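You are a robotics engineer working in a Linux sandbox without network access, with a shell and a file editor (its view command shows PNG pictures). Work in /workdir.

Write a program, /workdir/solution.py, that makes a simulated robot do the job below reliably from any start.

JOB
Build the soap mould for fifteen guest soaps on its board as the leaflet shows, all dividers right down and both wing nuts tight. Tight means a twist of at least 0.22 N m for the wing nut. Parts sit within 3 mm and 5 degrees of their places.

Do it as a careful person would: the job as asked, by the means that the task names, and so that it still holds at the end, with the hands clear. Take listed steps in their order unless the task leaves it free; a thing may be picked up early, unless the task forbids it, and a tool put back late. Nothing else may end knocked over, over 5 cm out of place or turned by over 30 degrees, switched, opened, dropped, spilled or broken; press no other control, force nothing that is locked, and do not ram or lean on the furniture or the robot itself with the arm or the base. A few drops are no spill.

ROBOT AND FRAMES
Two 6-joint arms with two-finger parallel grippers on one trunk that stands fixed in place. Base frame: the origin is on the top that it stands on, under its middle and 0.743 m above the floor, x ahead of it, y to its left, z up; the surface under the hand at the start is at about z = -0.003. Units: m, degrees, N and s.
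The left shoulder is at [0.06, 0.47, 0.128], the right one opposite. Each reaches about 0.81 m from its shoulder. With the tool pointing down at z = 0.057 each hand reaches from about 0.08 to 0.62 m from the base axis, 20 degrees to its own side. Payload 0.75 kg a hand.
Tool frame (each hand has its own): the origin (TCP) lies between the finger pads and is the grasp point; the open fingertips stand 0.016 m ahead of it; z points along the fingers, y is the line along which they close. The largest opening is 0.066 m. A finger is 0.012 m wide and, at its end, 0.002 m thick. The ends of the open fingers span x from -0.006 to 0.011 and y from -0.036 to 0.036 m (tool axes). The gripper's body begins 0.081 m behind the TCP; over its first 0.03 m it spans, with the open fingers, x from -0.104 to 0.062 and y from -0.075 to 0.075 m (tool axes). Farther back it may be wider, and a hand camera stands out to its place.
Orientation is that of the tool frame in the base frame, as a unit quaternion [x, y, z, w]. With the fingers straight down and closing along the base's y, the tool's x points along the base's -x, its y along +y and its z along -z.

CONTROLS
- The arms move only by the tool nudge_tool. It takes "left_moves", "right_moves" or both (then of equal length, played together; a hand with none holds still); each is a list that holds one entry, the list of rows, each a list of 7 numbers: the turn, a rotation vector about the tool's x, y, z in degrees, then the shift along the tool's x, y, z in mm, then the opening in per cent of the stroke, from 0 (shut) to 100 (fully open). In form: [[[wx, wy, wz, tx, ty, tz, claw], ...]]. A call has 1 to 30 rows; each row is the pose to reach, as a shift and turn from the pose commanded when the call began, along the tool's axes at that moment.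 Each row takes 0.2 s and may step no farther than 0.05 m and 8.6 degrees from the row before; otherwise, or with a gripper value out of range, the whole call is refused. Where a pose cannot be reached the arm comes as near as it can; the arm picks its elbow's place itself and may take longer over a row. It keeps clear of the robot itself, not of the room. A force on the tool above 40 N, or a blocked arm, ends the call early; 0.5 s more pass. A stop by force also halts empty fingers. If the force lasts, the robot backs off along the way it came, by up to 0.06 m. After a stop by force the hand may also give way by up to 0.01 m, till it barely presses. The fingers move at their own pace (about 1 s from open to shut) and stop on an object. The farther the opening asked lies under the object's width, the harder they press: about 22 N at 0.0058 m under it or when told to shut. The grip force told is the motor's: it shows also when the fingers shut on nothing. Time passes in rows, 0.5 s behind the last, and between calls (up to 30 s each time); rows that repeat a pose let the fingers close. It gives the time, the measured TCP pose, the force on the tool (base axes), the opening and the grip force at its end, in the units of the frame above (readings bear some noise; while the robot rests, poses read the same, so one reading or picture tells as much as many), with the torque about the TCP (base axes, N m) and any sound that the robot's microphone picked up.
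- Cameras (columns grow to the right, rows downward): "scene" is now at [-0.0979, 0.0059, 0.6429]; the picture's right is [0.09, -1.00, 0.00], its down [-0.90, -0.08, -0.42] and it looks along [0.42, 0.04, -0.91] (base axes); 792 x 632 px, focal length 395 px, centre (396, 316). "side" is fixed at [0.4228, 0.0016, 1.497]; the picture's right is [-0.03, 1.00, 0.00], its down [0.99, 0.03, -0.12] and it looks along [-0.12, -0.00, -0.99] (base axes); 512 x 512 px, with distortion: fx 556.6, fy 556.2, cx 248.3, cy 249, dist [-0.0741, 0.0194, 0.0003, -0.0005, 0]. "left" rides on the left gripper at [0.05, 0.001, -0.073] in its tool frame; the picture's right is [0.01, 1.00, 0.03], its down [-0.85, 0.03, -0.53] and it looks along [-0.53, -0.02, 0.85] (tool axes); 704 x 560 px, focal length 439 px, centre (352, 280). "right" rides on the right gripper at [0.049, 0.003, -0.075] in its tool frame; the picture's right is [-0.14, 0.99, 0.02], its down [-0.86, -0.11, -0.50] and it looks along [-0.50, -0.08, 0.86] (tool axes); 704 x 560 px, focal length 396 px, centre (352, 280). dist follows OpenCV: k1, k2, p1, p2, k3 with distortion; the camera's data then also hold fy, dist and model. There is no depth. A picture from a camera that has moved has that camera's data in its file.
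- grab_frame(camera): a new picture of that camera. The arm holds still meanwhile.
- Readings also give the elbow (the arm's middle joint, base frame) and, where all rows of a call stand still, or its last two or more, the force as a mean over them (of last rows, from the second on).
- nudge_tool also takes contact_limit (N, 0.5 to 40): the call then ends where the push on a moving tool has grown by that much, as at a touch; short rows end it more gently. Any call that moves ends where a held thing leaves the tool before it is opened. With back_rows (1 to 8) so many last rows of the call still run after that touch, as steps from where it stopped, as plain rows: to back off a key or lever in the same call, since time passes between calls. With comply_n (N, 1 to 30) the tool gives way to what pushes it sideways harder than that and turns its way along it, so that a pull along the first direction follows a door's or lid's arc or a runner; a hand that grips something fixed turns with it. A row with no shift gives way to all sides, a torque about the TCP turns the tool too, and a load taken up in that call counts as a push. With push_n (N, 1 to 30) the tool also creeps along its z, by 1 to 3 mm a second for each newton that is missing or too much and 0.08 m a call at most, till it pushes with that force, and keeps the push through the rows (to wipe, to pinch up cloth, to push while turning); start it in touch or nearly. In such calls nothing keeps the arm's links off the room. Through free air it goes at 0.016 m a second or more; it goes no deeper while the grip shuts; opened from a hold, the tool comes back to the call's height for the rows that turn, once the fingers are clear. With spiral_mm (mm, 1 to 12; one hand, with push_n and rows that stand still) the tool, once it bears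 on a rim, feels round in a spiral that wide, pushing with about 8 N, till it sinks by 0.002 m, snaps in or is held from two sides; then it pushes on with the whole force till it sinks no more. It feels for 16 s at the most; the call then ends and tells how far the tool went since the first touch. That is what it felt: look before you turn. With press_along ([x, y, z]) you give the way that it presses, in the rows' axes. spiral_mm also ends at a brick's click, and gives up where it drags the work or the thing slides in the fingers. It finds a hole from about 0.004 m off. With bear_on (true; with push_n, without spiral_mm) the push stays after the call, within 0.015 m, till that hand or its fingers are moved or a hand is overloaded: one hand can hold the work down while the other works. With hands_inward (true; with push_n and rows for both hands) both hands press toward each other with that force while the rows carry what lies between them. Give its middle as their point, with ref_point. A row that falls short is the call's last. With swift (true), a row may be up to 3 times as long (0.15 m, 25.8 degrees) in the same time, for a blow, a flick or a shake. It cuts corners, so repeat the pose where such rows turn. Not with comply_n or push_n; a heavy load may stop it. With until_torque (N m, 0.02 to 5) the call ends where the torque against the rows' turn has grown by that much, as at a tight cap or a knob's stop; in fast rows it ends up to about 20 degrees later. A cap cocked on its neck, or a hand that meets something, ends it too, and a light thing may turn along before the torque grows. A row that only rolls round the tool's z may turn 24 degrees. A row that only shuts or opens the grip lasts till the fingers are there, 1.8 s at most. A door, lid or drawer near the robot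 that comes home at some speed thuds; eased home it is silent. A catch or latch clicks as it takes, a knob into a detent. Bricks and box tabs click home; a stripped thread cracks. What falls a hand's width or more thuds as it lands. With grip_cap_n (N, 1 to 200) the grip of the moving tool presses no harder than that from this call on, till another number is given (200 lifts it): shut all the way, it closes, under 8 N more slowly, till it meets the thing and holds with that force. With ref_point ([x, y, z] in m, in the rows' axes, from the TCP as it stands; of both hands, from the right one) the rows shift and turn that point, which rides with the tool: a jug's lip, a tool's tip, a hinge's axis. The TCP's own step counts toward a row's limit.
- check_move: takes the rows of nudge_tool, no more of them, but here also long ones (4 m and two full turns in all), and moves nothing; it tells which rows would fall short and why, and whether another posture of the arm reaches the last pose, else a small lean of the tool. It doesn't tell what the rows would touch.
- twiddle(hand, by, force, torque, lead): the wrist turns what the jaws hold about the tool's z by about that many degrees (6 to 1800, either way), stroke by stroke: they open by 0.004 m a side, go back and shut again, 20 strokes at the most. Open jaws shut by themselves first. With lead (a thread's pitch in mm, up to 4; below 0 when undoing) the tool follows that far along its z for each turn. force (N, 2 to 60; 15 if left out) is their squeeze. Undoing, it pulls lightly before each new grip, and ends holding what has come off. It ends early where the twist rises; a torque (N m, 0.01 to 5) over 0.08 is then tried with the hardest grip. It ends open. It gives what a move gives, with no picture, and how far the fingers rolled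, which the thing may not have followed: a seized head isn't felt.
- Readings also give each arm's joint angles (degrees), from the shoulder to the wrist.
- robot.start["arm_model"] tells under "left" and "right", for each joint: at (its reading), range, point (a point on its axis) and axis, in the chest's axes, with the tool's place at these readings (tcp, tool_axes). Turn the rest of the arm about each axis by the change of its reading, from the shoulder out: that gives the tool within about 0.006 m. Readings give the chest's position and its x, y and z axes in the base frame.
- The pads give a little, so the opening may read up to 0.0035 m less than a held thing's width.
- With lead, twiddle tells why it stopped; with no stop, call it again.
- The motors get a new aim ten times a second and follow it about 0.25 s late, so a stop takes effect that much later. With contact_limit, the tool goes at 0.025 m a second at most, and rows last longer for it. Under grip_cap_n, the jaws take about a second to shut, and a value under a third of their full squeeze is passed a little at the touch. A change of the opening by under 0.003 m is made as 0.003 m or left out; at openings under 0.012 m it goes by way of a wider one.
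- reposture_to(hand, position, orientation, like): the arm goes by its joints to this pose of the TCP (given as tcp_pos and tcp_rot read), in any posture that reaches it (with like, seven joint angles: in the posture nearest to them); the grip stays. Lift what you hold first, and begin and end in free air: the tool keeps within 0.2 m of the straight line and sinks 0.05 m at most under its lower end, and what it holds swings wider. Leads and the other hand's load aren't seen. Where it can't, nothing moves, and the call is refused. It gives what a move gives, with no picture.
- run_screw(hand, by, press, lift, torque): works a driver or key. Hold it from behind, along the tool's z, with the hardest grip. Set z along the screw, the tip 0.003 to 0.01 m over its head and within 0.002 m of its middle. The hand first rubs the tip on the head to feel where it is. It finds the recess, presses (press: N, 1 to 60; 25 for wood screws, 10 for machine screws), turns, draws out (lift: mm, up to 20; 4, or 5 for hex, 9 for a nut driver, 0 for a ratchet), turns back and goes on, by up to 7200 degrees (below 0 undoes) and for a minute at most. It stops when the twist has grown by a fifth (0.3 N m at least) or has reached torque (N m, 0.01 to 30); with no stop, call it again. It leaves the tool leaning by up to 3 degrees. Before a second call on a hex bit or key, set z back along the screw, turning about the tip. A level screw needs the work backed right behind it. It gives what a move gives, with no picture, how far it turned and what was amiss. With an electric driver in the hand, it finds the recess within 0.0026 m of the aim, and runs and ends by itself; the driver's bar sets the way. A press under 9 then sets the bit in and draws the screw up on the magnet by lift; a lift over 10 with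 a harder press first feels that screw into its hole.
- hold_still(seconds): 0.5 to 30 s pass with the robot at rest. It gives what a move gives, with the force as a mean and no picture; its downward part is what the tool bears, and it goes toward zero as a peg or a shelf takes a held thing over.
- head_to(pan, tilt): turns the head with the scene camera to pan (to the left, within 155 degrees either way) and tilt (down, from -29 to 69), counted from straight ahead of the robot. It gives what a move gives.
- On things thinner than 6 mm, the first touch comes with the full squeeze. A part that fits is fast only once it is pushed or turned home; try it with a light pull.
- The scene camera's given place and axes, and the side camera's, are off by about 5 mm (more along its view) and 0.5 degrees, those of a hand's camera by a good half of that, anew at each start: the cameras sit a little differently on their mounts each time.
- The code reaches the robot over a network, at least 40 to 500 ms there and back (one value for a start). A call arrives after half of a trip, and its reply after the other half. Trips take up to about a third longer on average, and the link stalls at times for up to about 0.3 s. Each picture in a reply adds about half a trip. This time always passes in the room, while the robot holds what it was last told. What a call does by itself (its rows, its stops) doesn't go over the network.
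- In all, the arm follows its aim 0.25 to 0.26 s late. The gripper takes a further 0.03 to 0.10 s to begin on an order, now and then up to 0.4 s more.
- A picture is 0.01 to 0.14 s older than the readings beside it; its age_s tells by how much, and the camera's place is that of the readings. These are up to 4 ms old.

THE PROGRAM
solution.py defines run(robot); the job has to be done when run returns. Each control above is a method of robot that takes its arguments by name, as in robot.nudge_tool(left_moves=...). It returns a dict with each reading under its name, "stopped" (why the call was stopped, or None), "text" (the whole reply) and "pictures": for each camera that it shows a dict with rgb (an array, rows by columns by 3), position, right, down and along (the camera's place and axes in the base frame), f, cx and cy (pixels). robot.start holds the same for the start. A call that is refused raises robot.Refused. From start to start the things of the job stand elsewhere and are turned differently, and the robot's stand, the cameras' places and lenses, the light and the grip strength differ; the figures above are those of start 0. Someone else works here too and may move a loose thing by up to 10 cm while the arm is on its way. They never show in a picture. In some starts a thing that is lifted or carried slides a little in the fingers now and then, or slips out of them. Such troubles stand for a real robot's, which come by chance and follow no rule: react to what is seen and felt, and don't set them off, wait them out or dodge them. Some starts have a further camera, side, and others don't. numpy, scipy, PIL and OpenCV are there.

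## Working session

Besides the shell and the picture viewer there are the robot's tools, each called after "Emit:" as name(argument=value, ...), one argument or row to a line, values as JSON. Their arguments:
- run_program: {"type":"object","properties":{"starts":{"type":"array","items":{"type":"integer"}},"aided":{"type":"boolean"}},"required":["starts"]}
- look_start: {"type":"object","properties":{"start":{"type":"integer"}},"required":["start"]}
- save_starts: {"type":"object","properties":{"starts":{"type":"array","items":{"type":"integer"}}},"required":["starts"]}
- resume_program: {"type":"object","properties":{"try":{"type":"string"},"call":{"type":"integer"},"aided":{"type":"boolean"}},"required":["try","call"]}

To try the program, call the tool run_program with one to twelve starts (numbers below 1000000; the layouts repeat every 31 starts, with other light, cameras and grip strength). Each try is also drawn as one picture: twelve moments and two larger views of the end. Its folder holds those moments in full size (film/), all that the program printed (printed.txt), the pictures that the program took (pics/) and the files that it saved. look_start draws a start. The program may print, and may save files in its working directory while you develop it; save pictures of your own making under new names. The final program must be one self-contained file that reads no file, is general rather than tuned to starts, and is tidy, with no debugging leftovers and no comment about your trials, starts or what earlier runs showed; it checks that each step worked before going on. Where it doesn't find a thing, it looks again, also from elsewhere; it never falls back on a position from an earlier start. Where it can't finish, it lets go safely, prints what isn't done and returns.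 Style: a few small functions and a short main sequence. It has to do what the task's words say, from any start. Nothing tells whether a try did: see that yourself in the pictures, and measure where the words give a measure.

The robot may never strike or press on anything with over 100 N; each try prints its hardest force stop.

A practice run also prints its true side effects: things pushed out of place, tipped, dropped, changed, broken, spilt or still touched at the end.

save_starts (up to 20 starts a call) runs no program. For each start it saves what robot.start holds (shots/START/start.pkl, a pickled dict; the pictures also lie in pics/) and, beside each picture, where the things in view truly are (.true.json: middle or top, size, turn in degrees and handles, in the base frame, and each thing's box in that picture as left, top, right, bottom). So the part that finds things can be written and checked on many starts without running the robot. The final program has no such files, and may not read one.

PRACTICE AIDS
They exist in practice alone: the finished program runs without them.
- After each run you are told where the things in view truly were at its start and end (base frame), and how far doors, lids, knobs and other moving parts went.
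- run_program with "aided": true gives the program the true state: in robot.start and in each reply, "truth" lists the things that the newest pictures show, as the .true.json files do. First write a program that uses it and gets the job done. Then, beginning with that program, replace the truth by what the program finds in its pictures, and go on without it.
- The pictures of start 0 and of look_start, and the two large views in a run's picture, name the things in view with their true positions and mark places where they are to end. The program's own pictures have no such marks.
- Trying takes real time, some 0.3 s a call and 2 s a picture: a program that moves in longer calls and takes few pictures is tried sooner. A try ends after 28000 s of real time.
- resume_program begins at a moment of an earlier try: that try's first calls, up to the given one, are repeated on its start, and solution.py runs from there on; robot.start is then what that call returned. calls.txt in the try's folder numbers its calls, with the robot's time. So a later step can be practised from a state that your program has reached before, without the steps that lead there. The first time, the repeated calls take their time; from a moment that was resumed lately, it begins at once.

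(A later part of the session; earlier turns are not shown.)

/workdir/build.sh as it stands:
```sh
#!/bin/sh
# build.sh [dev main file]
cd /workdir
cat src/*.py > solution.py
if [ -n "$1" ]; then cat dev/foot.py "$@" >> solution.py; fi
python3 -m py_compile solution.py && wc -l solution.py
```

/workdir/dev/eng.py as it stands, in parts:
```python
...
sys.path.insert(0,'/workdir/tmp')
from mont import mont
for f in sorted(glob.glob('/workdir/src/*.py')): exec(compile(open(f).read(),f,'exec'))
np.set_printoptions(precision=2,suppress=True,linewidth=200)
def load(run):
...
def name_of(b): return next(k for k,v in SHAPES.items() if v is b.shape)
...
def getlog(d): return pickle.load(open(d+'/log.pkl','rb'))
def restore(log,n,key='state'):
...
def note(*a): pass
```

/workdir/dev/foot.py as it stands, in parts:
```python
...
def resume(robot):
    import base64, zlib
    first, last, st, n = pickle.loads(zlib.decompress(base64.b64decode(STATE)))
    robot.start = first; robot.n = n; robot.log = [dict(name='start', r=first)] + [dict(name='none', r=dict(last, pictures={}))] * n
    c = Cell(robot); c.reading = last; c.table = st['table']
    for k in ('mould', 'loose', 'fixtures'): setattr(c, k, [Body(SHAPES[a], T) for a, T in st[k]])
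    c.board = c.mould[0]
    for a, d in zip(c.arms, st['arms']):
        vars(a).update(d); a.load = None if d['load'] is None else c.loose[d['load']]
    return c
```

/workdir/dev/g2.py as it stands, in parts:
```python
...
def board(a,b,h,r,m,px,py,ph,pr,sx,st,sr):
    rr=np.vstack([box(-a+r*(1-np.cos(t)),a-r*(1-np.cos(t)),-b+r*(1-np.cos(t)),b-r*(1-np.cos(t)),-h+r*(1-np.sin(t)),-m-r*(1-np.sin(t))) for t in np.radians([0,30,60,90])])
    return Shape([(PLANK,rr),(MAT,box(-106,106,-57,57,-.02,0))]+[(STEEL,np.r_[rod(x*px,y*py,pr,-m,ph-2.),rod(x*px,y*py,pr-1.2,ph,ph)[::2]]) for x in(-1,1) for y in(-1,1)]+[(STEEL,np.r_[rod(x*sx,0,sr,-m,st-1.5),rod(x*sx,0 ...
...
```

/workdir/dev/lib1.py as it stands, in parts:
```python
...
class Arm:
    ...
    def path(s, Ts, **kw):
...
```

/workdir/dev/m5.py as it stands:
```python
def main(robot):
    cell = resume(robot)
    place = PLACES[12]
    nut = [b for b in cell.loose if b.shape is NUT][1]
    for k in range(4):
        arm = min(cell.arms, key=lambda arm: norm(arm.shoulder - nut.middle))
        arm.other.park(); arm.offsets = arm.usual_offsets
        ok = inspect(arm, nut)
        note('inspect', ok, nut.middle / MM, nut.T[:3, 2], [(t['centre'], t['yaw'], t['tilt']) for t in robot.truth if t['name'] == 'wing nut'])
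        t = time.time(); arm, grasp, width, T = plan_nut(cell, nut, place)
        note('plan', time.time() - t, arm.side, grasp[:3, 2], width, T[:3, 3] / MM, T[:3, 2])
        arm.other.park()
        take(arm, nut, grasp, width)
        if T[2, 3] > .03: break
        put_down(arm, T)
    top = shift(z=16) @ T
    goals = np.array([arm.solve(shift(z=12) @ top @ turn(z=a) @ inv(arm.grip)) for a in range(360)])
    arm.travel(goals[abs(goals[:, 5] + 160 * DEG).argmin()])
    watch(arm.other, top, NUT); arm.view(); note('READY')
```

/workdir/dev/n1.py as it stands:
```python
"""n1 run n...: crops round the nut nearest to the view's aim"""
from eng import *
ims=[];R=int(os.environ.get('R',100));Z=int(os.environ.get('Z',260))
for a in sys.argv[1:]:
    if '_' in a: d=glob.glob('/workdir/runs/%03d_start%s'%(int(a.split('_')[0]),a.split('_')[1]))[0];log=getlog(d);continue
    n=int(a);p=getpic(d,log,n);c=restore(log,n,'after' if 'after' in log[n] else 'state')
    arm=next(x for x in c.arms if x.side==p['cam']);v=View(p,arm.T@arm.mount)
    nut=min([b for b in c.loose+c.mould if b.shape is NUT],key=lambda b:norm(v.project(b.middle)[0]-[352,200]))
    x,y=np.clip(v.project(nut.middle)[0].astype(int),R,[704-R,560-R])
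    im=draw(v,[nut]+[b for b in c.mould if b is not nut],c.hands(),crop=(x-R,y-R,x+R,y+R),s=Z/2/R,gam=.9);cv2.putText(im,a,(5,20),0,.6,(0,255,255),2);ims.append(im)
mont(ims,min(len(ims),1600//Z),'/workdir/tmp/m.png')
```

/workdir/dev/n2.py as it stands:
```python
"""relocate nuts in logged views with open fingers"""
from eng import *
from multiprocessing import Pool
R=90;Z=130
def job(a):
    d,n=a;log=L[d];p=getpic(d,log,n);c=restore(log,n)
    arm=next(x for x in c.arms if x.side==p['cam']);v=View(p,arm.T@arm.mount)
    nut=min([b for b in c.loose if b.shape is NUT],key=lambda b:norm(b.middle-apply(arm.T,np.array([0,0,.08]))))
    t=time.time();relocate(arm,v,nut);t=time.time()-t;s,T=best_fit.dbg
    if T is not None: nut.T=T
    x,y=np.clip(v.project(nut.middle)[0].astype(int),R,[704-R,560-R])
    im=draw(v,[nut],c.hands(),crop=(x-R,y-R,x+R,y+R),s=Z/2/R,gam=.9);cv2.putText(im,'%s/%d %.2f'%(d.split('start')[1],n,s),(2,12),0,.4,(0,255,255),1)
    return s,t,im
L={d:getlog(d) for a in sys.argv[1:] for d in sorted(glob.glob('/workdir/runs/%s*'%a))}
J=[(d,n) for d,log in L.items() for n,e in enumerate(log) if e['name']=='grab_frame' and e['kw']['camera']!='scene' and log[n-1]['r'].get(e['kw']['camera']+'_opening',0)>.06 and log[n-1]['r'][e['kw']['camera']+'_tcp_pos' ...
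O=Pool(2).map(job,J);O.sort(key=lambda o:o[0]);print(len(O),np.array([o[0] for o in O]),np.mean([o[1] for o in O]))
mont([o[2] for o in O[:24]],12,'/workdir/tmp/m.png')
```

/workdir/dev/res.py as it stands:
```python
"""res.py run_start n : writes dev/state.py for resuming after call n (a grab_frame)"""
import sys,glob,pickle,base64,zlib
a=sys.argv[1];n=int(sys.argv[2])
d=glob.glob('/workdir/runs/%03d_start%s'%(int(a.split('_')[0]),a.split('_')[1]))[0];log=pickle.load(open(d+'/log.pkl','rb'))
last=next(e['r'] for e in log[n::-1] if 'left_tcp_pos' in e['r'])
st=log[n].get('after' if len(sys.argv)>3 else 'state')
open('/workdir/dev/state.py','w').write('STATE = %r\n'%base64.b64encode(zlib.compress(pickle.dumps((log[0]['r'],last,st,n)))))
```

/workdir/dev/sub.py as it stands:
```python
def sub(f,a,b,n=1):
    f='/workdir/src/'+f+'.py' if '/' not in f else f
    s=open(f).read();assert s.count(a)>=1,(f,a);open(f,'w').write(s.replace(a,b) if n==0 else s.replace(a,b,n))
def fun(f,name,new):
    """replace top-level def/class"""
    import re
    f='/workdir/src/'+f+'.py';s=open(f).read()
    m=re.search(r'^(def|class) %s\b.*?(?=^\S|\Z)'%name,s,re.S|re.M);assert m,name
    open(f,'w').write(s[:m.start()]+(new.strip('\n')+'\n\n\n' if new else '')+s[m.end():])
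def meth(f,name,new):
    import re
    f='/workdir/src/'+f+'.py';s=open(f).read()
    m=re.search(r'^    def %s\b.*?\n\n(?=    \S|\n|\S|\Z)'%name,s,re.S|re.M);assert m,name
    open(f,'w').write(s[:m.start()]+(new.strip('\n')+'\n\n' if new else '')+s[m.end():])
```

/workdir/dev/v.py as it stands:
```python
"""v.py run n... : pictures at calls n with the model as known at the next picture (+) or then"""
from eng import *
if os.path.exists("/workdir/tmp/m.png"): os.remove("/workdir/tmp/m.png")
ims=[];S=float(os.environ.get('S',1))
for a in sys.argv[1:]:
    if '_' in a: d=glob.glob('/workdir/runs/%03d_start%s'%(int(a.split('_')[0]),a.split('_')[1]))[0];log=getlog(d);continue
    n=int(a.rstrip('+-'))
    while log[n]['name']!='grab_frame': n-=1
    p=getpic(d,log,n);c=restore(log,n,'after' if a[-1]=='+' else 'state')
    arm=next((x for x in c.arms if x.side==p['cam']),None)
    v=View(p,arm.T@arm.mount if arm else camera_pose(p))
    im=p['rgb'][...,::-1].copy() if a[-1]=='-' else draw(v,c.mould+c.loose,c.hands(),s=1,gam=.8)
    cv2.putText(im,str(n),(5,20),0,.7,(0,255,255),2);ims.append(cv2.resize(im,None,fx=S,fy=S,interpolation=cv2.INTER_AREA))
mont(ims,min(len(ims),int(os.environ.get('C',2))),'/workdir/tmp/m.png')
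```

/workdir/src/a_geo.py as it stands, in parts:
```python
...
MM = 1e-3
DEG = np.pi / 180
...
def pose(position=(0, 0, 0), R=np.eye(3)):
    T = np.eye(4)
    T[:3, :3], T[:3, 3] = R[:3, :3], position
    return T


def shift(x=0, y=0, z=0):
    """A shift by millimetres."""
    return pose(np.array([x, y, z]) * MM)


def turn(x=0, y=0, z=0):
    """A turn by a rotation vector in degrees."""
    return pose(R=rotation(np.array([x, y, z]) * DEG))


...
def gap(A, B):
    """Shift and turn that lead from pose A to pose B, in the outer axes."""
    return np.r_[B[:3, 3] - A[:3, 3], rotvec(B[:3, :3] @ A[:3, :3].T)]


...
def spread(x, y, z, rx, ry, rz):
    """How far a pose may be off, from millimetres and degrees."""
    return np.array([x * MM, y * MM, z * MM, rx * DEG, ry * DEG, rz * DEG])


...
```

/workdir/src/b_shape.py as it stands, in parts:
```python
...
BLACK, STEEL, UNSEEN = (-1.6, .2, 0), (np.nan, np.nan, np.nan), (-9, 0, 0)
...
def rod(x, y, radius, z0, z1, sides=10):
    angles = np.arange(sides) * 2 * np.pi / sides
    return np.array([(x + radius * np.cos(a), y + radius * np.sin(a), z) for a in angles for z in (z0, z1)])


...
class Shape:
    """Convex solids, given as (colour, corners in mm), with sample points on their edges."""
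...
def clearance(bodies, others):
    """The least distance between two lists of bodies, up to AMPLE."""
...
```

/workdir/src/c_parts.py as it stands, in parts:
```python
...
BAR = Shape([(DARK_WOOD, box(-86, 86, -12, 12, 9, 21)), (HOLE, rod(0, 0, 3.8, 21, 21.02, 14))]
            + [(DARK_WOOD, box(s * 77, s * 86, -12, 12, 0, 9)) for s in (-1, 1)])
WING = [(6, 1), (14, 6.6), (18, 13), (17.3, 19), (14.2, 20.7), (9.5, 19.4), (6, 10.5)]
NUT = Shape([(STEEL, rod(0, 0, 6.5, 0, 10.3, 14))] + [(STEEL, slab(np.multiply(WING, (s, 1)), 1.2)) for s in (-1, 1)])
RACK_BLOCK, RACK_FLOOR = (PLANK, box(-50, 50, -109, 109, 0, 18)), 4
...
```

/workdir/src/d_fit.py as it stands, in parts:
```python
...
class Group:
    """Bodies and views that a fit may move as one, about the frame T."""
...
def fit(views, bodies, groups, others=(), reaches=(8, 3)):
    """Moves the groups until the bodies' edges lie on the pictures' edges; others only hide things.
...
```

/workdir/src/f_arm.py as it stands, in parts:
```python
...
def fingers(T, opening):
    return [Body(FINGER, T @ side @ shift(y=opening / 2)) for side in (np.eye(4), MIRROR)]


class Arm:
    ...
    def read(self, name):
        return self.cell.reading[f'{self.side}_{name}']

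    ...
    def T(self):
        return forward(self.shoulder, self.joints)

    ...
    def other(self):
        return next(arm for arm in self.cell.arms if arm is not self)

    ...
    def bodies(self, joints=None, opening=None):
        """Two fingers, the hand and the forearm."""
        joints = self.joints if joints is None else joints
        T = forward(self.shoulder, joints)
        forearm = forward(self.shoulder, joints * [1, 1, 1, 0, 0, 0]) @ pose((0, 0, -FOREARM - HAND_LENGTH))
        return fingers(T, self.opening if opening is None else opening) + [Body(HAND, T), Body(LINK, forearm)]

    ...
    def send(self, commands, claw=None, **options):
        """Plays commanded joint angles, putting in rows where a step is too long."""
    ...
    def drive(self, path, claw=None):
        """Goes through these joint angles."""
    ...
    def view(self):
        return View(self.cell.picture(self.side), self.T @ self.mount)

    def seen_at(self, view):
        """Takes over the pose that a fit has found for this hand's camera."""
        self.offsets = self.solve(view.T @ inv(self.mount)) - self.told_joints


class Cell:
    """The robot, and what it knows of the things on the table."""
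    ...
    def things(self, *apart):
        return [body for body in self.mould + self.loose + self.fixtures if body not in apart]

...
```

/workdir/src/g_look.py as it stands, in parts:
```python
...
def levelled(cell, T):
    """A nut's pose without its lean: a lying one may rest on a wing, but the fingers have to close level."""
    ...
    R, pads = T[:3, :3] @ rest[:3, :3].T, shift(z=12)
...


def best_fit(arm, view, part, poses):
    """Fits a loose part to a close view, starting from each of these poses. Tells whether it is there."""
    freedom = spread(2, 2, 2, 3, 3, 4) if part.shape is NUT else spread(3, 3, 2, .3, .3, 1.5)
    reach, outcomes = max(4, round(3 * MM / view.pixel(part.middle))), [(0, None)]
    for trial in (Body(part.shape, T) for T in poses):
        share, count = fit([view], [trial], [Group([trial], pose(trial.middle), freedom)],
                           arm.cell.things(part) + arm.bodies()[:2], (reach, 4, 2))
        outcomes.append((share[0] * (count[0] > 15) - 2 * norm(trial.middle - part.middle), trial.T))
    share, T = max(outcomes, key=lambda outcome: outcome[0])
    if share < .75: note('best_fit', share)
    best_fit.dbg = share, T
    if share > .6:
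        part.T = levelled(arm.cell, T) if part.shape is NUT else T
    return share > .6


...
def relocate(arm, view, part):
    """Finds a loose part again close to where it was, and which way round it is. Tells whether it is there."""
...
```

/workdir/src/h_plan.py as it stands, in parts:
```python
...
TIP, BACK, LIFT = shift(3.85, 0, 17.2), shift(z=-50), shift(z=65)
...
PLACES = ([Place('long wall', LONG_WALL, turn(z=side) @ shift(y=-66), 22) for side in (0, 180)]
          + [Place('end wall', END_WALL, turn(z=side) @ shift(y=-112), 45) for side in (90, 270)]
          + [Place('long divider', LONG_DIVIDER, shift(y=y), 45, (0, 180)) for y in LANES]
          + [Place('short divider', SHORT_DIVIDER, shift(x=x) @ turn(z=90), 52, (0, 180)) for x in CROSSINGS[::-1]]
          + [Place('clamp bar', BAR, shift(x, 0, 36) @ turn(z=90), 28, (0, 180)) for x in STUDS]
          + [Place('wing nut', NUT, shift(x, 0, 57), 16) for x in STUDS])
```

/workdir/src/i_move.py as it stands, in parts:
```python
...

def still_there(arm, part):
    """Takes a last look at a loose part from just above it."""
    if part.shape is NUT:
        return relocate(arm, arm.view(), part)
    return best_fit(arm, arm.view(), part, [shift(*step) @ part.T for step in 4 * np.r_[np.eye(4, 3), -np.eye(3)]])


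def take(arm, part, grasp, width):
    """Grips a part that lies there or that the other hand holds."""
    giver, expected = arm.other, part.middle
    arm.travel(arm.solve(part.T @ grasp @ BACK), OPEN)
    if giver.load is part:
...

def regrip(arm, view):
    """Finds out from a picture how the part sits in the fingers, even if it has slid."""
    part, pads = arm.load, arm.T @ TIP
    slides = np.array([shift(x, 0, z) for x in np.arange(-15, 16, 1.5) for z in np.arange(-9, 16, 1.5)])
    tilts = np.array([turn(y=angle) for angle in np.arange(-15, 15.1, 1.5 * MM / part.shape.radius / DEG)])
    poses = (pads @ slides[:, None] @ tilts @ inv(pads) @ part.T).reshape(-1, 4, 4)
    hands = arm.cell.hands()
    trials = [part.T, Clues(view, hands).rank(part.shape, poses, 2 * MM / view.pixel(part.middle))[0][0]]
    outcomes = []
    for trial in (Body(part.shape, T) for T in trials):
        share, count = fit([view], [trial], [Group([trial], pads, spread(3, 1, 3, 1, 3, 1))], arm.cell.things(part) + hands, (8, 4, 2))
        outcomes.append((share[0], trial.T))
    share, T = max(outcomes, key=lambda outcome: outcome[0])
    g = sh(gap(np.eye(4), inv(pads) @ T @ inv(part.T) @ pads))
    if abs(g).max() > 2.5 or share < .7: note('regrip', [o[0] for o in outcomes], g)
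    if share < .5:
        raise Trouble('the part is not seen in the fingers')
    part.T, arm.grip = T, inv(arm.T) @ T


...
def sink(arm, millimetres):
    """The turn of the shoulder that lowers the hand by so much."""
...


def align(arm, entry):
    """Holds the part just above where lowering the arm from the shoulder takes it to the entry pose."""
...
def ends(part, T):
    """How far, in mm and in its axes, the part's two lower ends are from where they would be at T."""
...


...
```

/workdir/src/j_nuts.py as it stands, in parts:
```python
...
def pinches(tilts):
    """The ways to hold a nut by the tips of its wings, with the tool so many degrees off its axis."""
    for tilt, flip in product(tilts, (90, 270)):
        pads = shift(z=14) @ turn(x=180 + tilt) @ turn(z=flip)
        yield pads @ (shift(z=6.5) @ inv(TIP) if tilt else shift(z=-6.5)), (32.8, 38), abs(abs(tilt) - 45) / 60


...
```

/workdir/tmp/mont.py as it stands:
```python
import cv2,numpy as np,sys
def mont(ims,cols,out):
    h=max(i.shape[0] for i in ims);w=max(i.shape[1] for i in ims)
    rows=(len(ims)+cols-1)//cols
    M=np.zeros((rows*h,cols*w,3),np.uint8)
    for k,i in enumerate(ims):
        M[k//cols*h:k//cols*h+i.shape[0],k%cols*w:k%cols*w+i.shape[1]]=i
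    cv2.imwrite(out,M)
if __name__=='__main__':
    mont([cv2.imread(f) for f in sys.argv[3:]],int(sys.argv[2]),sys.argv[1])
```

View /workdir/tmp/m.png

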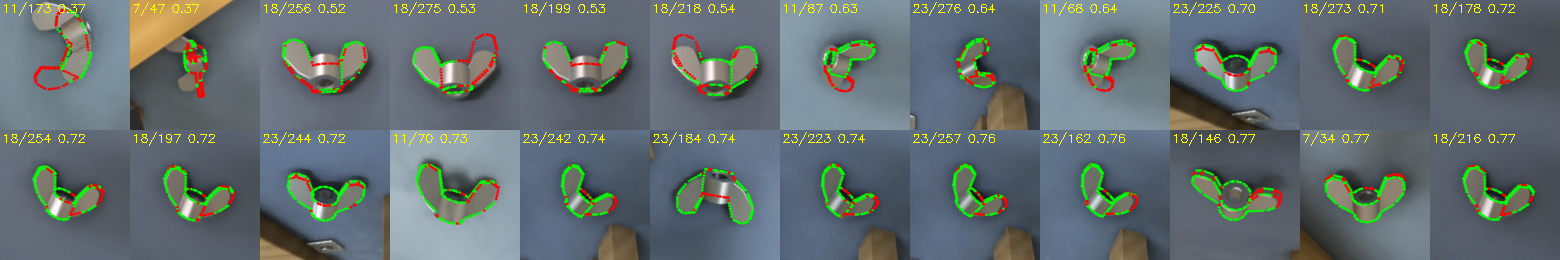

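```bash
cd /workdir/dev && python3 - <<'E'
from sub import *
fun('i_move','still_there','''
def still_there(arm, part):
    """Takes a last look at a loose part from just above it."""
    before = part.T
    if part.shape is not NUT:
        return best_fit(arm, arm.view(), part, [shift(*step) @ before for step in 4 * np.r_[np.eye(4, 3), -np.eye(3)]])
    found = relocate(arm, arm.view(), part)
    if part.T[2, 2] > .9 and part.T[:3, 0] @ before[:3, 0] < 0:
        part.T = part.T @ turn(z=180)
    return found and norm(gap(before, part.T)[3:]) < 20 * DEG
''')
sub('/workdir/dev/n1.py',"    n=int(a);p=","    n=int(a)\n    while log[n]['name']!='grab_frame': n-=1\n    p=")
sub('/workdir/dev/eng.py',"from mont import mont","from mont import mont\nif os.path.exists('/workdir/tmp/m.png'): os.remove('/workdir/tmp/m.png')")
E
cd .. && python3 dev/res.py 21_0 793 after && ./build.sh dev/state.py dev/m5.py
```

```text
1420 solution.py
```

Emit:
resume_program(
  try="021_start0",
  call=793,
  aided=true,
)

```text
start 0: the program ran to its end; ended at 1983 s after 12 calls; force stops 0; side effects: mould nut1 is still touched; picture: runs/022_start0/film.png
truly, at the start (base frame, m): long wall middle [0.265, 0.217, 0.019], turned -2.0 degrees; end wall middle [0.42, 0.001, 0.019], turned 78.0 degrees; long wall middle [0.339, 0.278, 0.019], turned 10.0 degrees; end wall middle [0.413, -0.164, 0.019], turned 31.0 degrees; long divider middle [0.316, -0.226, 0.027], turned 1.0 degrees; long divider middle [0.316, -0.262, 0.027], turned 1.0 degrees; short divider middle [0.317, -0.298, 0.027], turned 1.0 degrees; short divider middle [0.318, -0.334, 0.027], turned 1.0 degrees; short divider middle [0.318, -0.37, 0.027], turned 1.0 degrees; short divider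 middle [0.319, -0.406, 0.027], turned 1.0 degrees; clamp bar middle [0.364, 0.357, 0.007], turned 95.0 degrees; clamp bar middle [0.308, 0.469, 0.007], turned 76.0 degrees; wing nut middle [0.111, 0.342, 0.003], turned -139.0 degrees; wing nut middle [0.186, 0.316, 0.003], turned 96.0 degrees; leaflet middle [0.618, 0.03, 0.129], turned -85.0 degrees; cornflower jar middle [0.603, -0.378, 0.053], turned -115.0 degrees
truly, at the end (base frame, m): long wall middle [0.353, 0.0, 0.035], turned -89.0 degrees; end wall middle [0.285, 0.111, 0.035], turned 1.0 degrees; long wall middle [0.22, -0.003, 0.035], turned 91.0 degrees; end wall middle [0.289, -0.113, 0.035], turned -179.0 degrees; long divider middle [0.307, 0.0, 0.039], turned 91.0 degrees; long divider middle [0.268, -0.001, 0.039], turned -89.0 degrees; short divider middle [0.286, 0.064, 0.039], turned 1.0 degrees; short divider middle [0.287, 0.021, 0.039], turned 1.0 degrees; short divider middle [0.288, -0.022, 0.039], turned 1.0 degrees; short divider middle [0.289, -0.065, 0.039], turned 1.0 degrees; clamp bar middle [0.289, -0.129, 0.059], turned 88.0 degrees; clamp bar middle [0.308, 0.469, 0.007], turned 76.0 degrees; wing nut middle [0.111, 0.342, 0.003], turned -139.0 degrees; wing nut middle [0.288, -0.13, 0.111], turned 124.0 degrees; leaflet middle [0.618, 0.03, 0.129], turned -85.0 degrees; cornflower jar middle [0.603, -0.378, 0.053], turned -115.0 degrees
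KeyError: 'rgb'
```

```bash
cd /workdir && cut -c1-250 runs/022_start0/notes.txt; cd dev; N=$(grep READY ../runs/022_start0/notes.txt | cut -d: -f1); python3 v.py 22_0 $((N-1)) $N
```

```text
795: inspect True [156.1 -197.7 13.7] [.00 .00 1.0] [[[.11 .34 .00] -139.0 90] [[.16 -.20 .01] 30.0 0]]
795: plan .01 right [.00 -.00 -1.0] [32.8 38.0] [287.8 -127.1 75.0] [.00 .00 1.0]
797: best_fit .74
803: held 32.8 21.7 look [1.3 -.39 -3.2] at [.24 .63 -.47]
805: , top, NUT); arm.view(); note('READY')
    ~~~~~^^^^^^^^^^^^^^^^^^^^^
  File "solution.py", line 1123, in watch
    tools, lens = forward(arm.shoulder, postures), View(arm.cell.first[arm.side], arm.mount)
                                                   ~~~~^^^^^^^^^^^^^^^^^^^^^^^^^^^^^^^^^^^^^
  File "solution.py", line 262, in __init__
    self.rgb = cv2.GaussianBlur(np.asarray(picture['rgb'], np.float32), (0, 0), .7)
                                           ~~~~~~~^^^^^^^
KeyError: 'rgb'

805: wall 30 cpu 9 clock 1983.4
```

View /workdir/tmp/m.png

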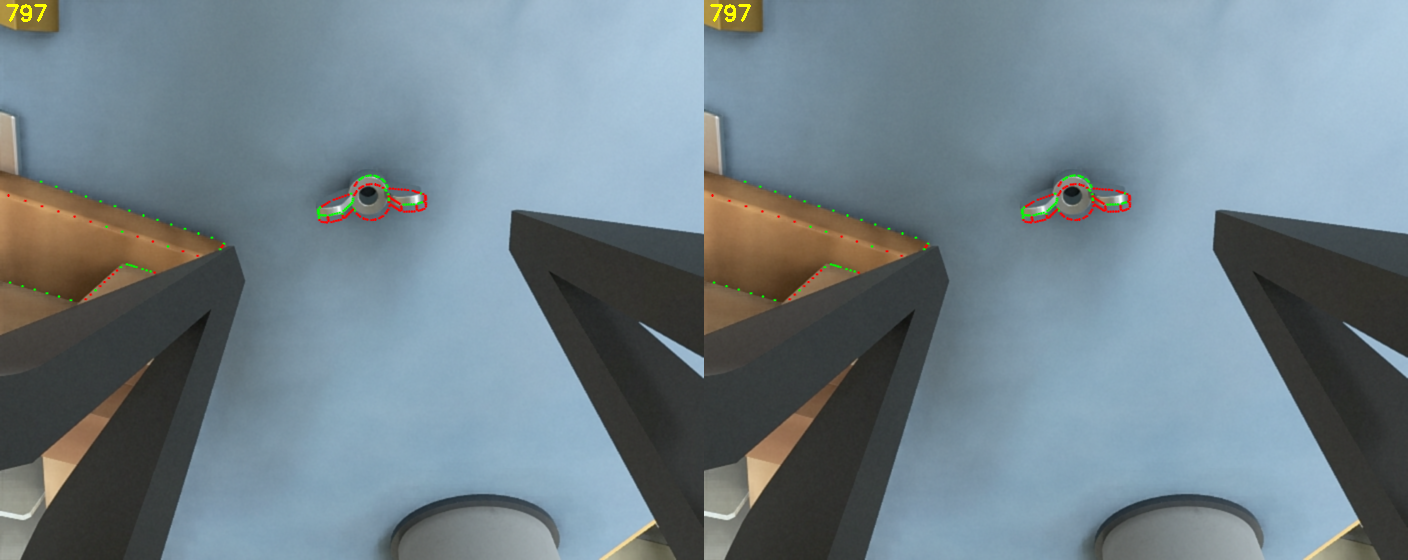

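```bash
cd /workdir/dev && python3 - <<'E'
from sub import *
sub('c_parts',"NUT = Shape([(STEEL, rod(0, 0, 6.5, 0, 10.3, 14))] + [","NUT = Shape([(STEEL, rod(0, 0, 6.5, 0, 10.3, 14)), (BLACK, rod(0, 0, 3.1, -.02, 10.32, 12))]\n            + [")
sub('g_look',"""    freedom = spread(2, 2, 2, 3, 3, 4) if part.shape is NUT else spread(3, 3, 2, .3, .3, 1.5)
""","")
sub('g_look',"""        share, count = fit([view], [trial], [Group([trial], pose(trial.middle), freedom)],
                           arm.cell.things(part) + arm.bodies()[:2], (reach, 4, 2))
""","""        groups = [Group([trial], pose(trial.middle), spread(3, 3, 2, .3, .3, 4 if part.shape is NUT else 1.5))]
        groups += [Group([trial], trial.T, spread(0, 0, 0, .5, 0, 4))] * (part.shape is NUT)
        share, count = fit([view], [trial], groups, arm.cell.things(part) + arm.bodies()[:2], (reach, 4, 2))
""")
sub('j_nuts',"(32.8, 38)","(32.8 if tilt else 30, 38)")
sub('/workdir/dev/foot.py',"    c = Cell(robot); c.reading","    c = Cell(robot); c.first = {k: dict(v, rgb=np.zeros((560, 704, 3), np.uint8)) for k, v in c.first.items()}; c.reading")
E
cd .. && ./build.sh dev/state.py dev/m5.py; cd dev; python3 n2.py 020 021 022
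```

```text
1421 solution.py
81 [0.35 0.42 0.75 0.75 0.76 0.76 0.77 0.78 0.79 0.79 0.8  0.8  0.8  0.81 0.81 0.81 0.81 0.82 0.82 0.82 0.83 0.83 0.83 0.84 0.84 0.85 0.85 0.85 0.85 0.85 0.85 0.85 0.86 0.86 0.86 0.86 0.86 0.86 0.86
 0.86 0.86 0.87 0.87 0.87 0.87 0.88 0.88 0.88 0.88 0.88 0.88 0.89 0.89 0.89 0.89 0.9  0.9  0.91 0.92 0.92 0.92 0.93 0.93 0.93 0.93 0.94 0.94 0.94 0.94 0.95 0.95 0.95 0.96 0.96 0.96 0.99 0.99 0.99
 0.99 0.99 1.  ] 6.648567997379067
```

Emit:
resume_program(
  try="021_start0",
  call=793,
  aided=true,
)

```text
start 0: the program ran to its end; ended at 1996 s after 16 calls; force stops 0; side effects: mould nut1 is still touched; picture: runs/023_start0/film.png
truly, at the start (base frame, m): long wall middle [0.265, 0.217, 0.019], turned -2.0 degrees; end wall middle [0.42, 0.001, 0.019], turned 78.0 degrees; long wall middle [0.339, 0.278, 0.019], turned 10.0 degrees; end wall middle [0.413, -0.164, 0.019], turned 31.0 degrees; long divider middle [0.316, -0.226, 0.027], turned 1.0 degrees; long divider middle [0.316, -0.262, 0.027], turned 1.0 degrees; short divider middle [0.317, -0.298, 0.027], turned 1.0 degrees; short divider middle [0.318, -0.334, 0.027], turned 1.0 degrees; short divider middle [0.318, -0.37, 0.027], turned 1.0 degrees; short divider middle [0.319, -0.406, 0.027], turned 1.0 degrees; clamp bar middle [0.364, 0.357, 0.007], turned 95.0 degrees; clamp bar middle [0.308, 0.469, 0.007], turned 76.0 degrees; wing nut middle [0.111, 0.342, 0.003], turned -139.0 degrees; wing nut middle [0.186, 0.316, 0.003], turned 96.0 degrees; leaflet middle [0.618, 0.03, 0.129], turned -85.0 degrees; cornflower jar middle [0.603, -0.378, 0.053], turned -115.0 degrees
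truly, at the end (base frame, m): long wall middle [0.353, 0.0, 0.035], turned -89.0 degrees; end wall middle [0.285, 0.111, 0.035], turned 1.0 degrees; long wall middle [0.22, -0.003, 0.035], turned 91.0 degrees; end wall middle [0.289, -0.113, 0.035], turned -179.0 degrees; long divider middle [0.307, 0.0, 0.039], turned 91.0 degrees; long divider middle [0.268, -0.001, 0.039], turned -89.0 degrees; short divider middle [0.286, 0.064, 0.039], turned 1.0 degrees; short divider middle [0.287, 0.021, 0.039], turned 1.0 degrees; short divider middle [0.288, -0.022, 0.039], turned 1.0 degrees; short divider middle [0.289, -0.065, 0.039], turned 1.0 degrees; clamp bar middle [0.289, -0.129, 0.059], turned 88.0 degrees; clamp bar middle [0.308, 0.469, 0.007], turned 76.0 degrees; wing nut middle [0.111, 0.342, 0.003], turned -139.0 degrees; wing nut middle [0.287, -0.13, 0.107], turned 125.0 degrees; leaflet middle [0.618, 0.03, 0.129], turned -85.0 degrees; cornflower jar middle [0.603, -0.378, 0.053], turned -115.0 degrees
```

```bash
cd /workdir && cut -c1-250 runs/023_start0/notes.txt; cd dev; N=$(grep READY ../runs/023_start0/notes.txt | cut -d: -f1); python3 v.py 23_0 $((N-1)) $N
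```

```text
795: inspect True [155.5 -197.9 14.4] [.00 .00 1.0] [[[.11 .34 .00] -139.0 90] [[.16 -.20 .01] 30.0 0]]
795: plan .01 right [.00 -.00 -1.0] [30 38] [287.8 -127.1 75.0] [.00 .00 1.0]
803: held 34.6 21.8 look [2.0 -1.2 -1.2] at [-.10 1.0 .14]
805: watch 58.4 35.0 .18 .00
809: READY
809: wall 45 cpu 9 clock 1996.0
```

View /workdir/tmp/m.png

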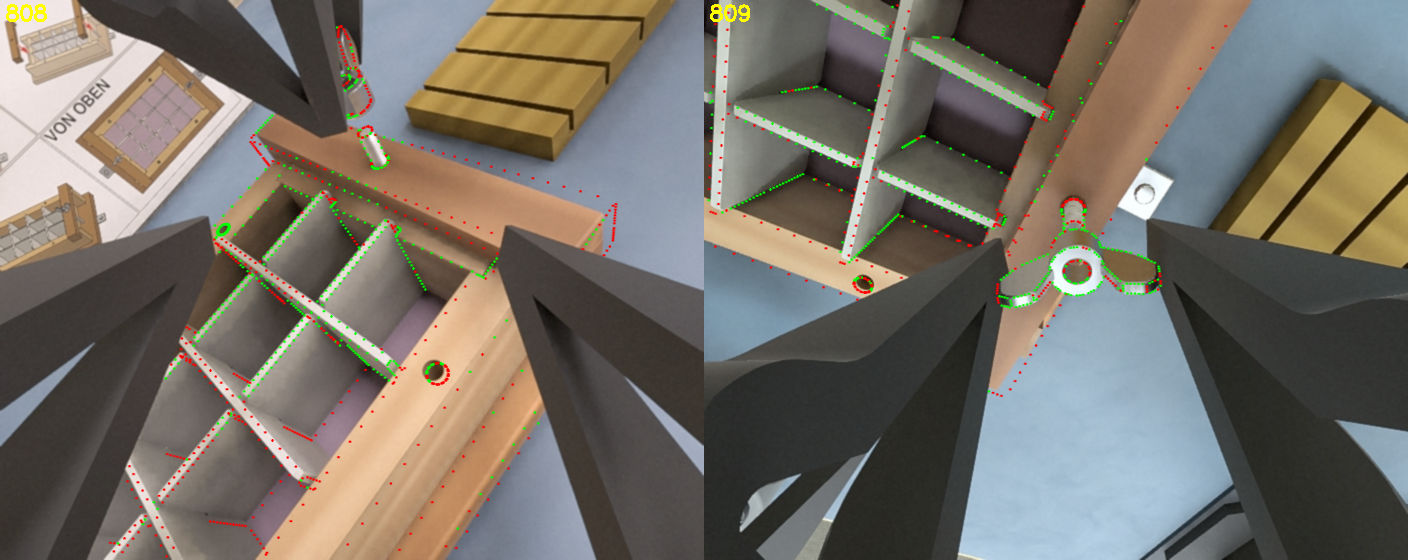

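```bash
cd /workdir/dev && cat > cl.py <<'E'
"""cl.py run n0 n1: least modelled clearance per call"""
from eng import *
a=sys.argv[1];d=glob.glob('/workdir/runs/%03d_start%s'%(int(a.split('_')[0]),a.split('_')[1]))[0];log=getlog(d)
for n in range(int(sys.argv[2]),int(sys.argv[3])+1):
    if 'drive' not in log[n]: continue
    D=log[n]['drive'];m=max(k for k in range(n) if 'after' in log[k] or 'state' in log[k])
    c=restore(log,m,'after' if 'after' in log[m] else 'state');arm=c.arms[D['side']=='right'];c.reading=log[n]['r']
    r=min((clearance([b],[o]),name_of(b),name_of(o),k) for k,q in enumerate(D['path']) for b in arm.bodies(q+arm.offsets) for o in c.things() if o.shape is not NUT)
    if r[0]<.029: print(n,D['side'],round(r[0]/MM),*r[1:],len(D['path']),(D['path'][r[3]]/DEG).round())
E
python3 cl.py 21_0 779 793
python3 - <<'E'
from sub import *
fun('i_move','gauge','''
def gauge(arm, side=None):
    """Fits this hand's camera, and the other's if it watches, to the mould, and the held part to their pictures."""
    cell, part, own = arm.cell, arm.load, arm.view()
    hands, views = cell.hands(), [own, side] if side else [own]
    for body, place in zip(cell.mould[1:], PLACES):
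        body.T = cell.board.T @ place.poses[0]
    cameras = [Group([own, part], arm.T, spread(1.5, 1.5, 1.5, .2, .2, .2)), Group([side], part.T, spread(2, 2, 2, .3, .3, .3))][:len(views)]
    fit(views[-1:], cell.mould, cameras[-1:], hands + [part], (8, 3))
    arm.seen_at(own)
    regrip(arm, views[-1])
    groups = [Group([part], arm.T @ TIP, looseness(part)), *cameras]
    groups += [Group([body], body.T, spread(.4, .4, .1, .2, .05, 2 if body.shape is BAR else .1)) for body in cell.mould[1:]]
    gauge.dbg = fit(views, [part] + cell.mould, groups, hands, (10, 5, 2))[0]
    for hand, view in zip((arm, arm.other), views):
        hand.seen_at(view)
    arm.grip = inv(arm.T) @ part.T
''')
sub('i_move',"Group([trial], pads, spread(3, 1, 3, 1, 3, 1))","Group([trial], pads, looseness(part))")
sub('i_move',"def regrip(",'''def looseness(part):
    """How far a held part may be off its supposed place in the fingers."""
    return spread(2, 1, 2, 3, 2, 3) if part.shape is NUT else spread(3, 1, 3, 1, 3, 1)


def regrip(''')
E
cat > m7.py <<'E'
def show(arm, top, tag):
    gauge(arm); n = arm.load; r = inv(top) @ n.T
    note(tag, 'nut', r[:3, 3] / MM, 'tilt', r[:2, 2] / DEG, 'grip', arm.grip[:3, 3] / MM, arm.grip[:2, 2] / DEG, 'F', arm.read('force'), 'M', arm.read('moment')[2], 'op', arm.opening, 'sh', gauge.dbg[0], [(t['centre'][2] * 1e3, t['tilt']) for t in LOG.truth if t['name'] == 'wing nut'])
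def main(robot):
    cell = resume(robot); arm = cell.arms[1]
    top = shift(z=16) @ cell.board.T @ PLACES[12].poses[0]
    show(arm, top, 'hover')
    entry = pose(top[:3, 3], levelled(cell, arm.load.T))
    for k in range(2):
        align(arm, entry); show(arm, top, 'aligned')
    arm.drive(np.linspace(arm.joints, arm.joints + sink(arm, ends(arm.load, entry)[:, 2].mean() + 4), 6)[1:])
    show(arm, top, 'down'); arm.other.view(); note('READY')
    for k in range(4):
        arm.send([arm.sent + [0, 0, 0, 0, 0, 80 * DEG]] * 3)
        show(arm, top, 'turn')
    arm.other.view()
    note(cell.reading['text'][-300:])
E
cd .. && python3 dev/res.py 23_0 809 && ./build.sh dev/state.py dev/m7.py
```

```text
779 left 20 FINGER FOOT_PLATE 0 6 [-29.   4. 136. -23.  66. -24.]
781 left 12 HAND MAST 36 37 [ -88.   43.   78.   81.   24. -100.]
783 left 9 HAND MAST 5 6 [ -88.   46.   78.   87.   24. -107.]
784 left 9 HAND MAST 0 1 [ -88.   46.   78.   88.   24. -108.]
785 left 9 HAND MAST 0 1 [ -88.   47.   78.   89.   24. -108.]
786 left 8 HAND MAST 0 1 [ -88.   47.   78.   89.   24. -109.]
788 left -12 HAND MAST 4 5 [ -90.   38.   90.   93.   26. -115.]
790 left -6 FINGER BAR 1 39 [ -86.   35.   90.   88.   30. -109.]
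1425 solution.py
```

Emit:
resume_program(
  try="023_start0",
  call=809,
  aided=true,
)

```text
start 0: the program ran to its end; ended at 2039 s after 23 calls; force stops 0; side effects: mould nut1 is still touched; picture: runs/024_start0/film.png
truly, at the start (base frame, m): long wall middle [0.265, 0.217, 0.019], turned -2.0 degrees; end wall middle [0.42, 0.001, 0.019], turned 78.0 degrees; long wall middle [0.339, 0.278, 0.019], turned 10.0 degrees; end wall middle [0.413, -0.164, 0.019], turned 31.0 degrees; long divider middle [0.316, -0.226, 0.027], turned 1.0 degrees; long divider middle [0.316, -0.262, 0.027], turned 1.0 degrees; short divider middle [0.317, -0.298, 0.027], turned 1.0 degrees; short divider middle [0.318, -0.334, 0.027], turned 1.0 degrees; short divider middle [0.318, -0.37, 0.027], turned 1.0 degrees; short divider middle [0.319, -0.406, 0.027], turned 1.0 degrees; clamp bar middle [0.364, 0.357, 0.007], turned 95.0 degrees; clamp bar middle [0.308, 0.469, 0.007], turned 76.0 degrees; wing nut middle [0.111, 0.342, 0.003], turned -139.0 degrees; wing nut middle [0.186, 0.316, 0.003], turned 96.0 degrees; leaflet middle [0.618, 0.03, 0.129], turned -85.0 degrees; cornflower jar middle [0.603, -0.378, 0.053], turned -115.0 degrees
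truly, at the end (base frame, m): long wall middle [0.353, 0.0, 0.035], turned -89.0 degrees; end wall middle [0.285, 0.111, 0.035], turned 1.0 degrees; long wall middle [0.22, -0.003, 0.035], turned 91.0 degrees; end wall middle [0.289, -0.113, 0.035], turned -179.0 degrees; long divider middle [0.307, 0.0, 0.039], turned 91.0 degrees; long divider middle [0.268, -0.001, 0.039], turned -89.0 degrees; short divider middle [0.286, 0.064, 0.039], turned 1.0 degrees; short divider middle [0.287, 0.021, 0.039], turned 1.0 degrees; short divider middle [0.288, -0.022, 0.039], turned 1.0 degrees; short divider middle [0.289, -0.065, 0.039], turned 1.0 degrees; clamp bar middle [0.289, -0.129, 0.059], turned 88.0 degrees; clamp bar middle [0.308, 0.469, 0.007], turned 76.0 degrees; wing nut middle [0.111, 0.342, 0.003], turned -139.0 degrees; wing nut middle [0.289, -0.129, 0.09], turned 165.0 degrees; leaflet middle [0.618, 0.03, 0.129], turned -85.0 degrees; cornflower jar middle [0.603, -0.378, 0.053], turned -115.0 degrees
```

```bash
cd /workdir && cut -c1-250 runs/024_start0/notes.txt
```

```text
810: hover nut [-1.2 1.4 13.4] tilt [2.3 1.1] grip [.76 .33 20.9] [-.01 -2.4] F [-9.9 -11.7 -4.5] M -.07 op 34.6 sh .77 [[3.0 90] [107.0 0]]
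814: aligned nut [-.24 .40 6.1] tilt [-2.6 .59] grip [-.08 .44 22.7] [-1.1 -1.2] F [-3.3 -2.2 -2.7] M -.07 op 34.6 sh .74 [[3.0 90] [102.0 3]]
820: aligned nut [.23 -.27 4.3] tilt [-1.9 .11] grip [.09 .33 22.6] [-1.5 -.39] F [.90 2.0 -.70] M -.05 op 34.6 sh .74 [[3.0 90] [100.0 2]]
822: down nut [-.01 .55 -1.5] tilt [-.65 -.65] grip [-.21 .39 22.8] [-.95 -.81] F [-4.8 -7.1 4.9] M -.08 op 34.6 sh .75 [[3.0 90] [95.0 2]]
823: READY
825: turn nut [-1.00 .08 -1.5] tilt [1.1 -4.6] grip [.50 .40 21.0] [.66 -2.7] F [-.90 -1.9 3.9] M .13 op 34.6 sh .79 [[3.0 90] [92.0 4]]
827: turn nut [-.77 1.0 -4.5] tilt [.11 -4.3] grip [.87 -.19 21.5] [-1.9 -1.2] F [1.6 1.9 3.6] M .02 op 34.6 sh .71 [[3.0 90] [90.0 3]]
829: turn nut [.26 1.3 -4.3] tilt [-3.8 -1.9] grip [1.0 .46 20.7] [-.98 -3.1] F [-.60 -.50 2.1] M .13 op 34.6 sh .78 [[3.0 90] [90.0 3]]
831: turn nut [.43 .18 -2.9] tilt [-.14 1.7] grip [1.6 .34 19.8] [-.82 -3.7] F [-7.7 -11.2 -2.8] M -.02 op 34.6 sh .78 [[3.0 90] [90.0 2]]
832: : 21.5
right_joint angles: [52.5, 13.9, 0.0, 96.1, 8.0, 71.5, 152.8]
right_elbow: [0.1388, -0.3671, 0.405]
right joints allow a turn about the tool's z of: [20.0, -320.0]
chest position: [0.0, 0.0001, 0.1279]
chest axes: [[1.0, 0.0, 0.0], [0.0, 1.0, 0.0], [0.0, 0.0, 1.0]]
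head pan, tilt: [0.1, 64.1]
832: wall 52 cpu 7 clock 2038.0
```

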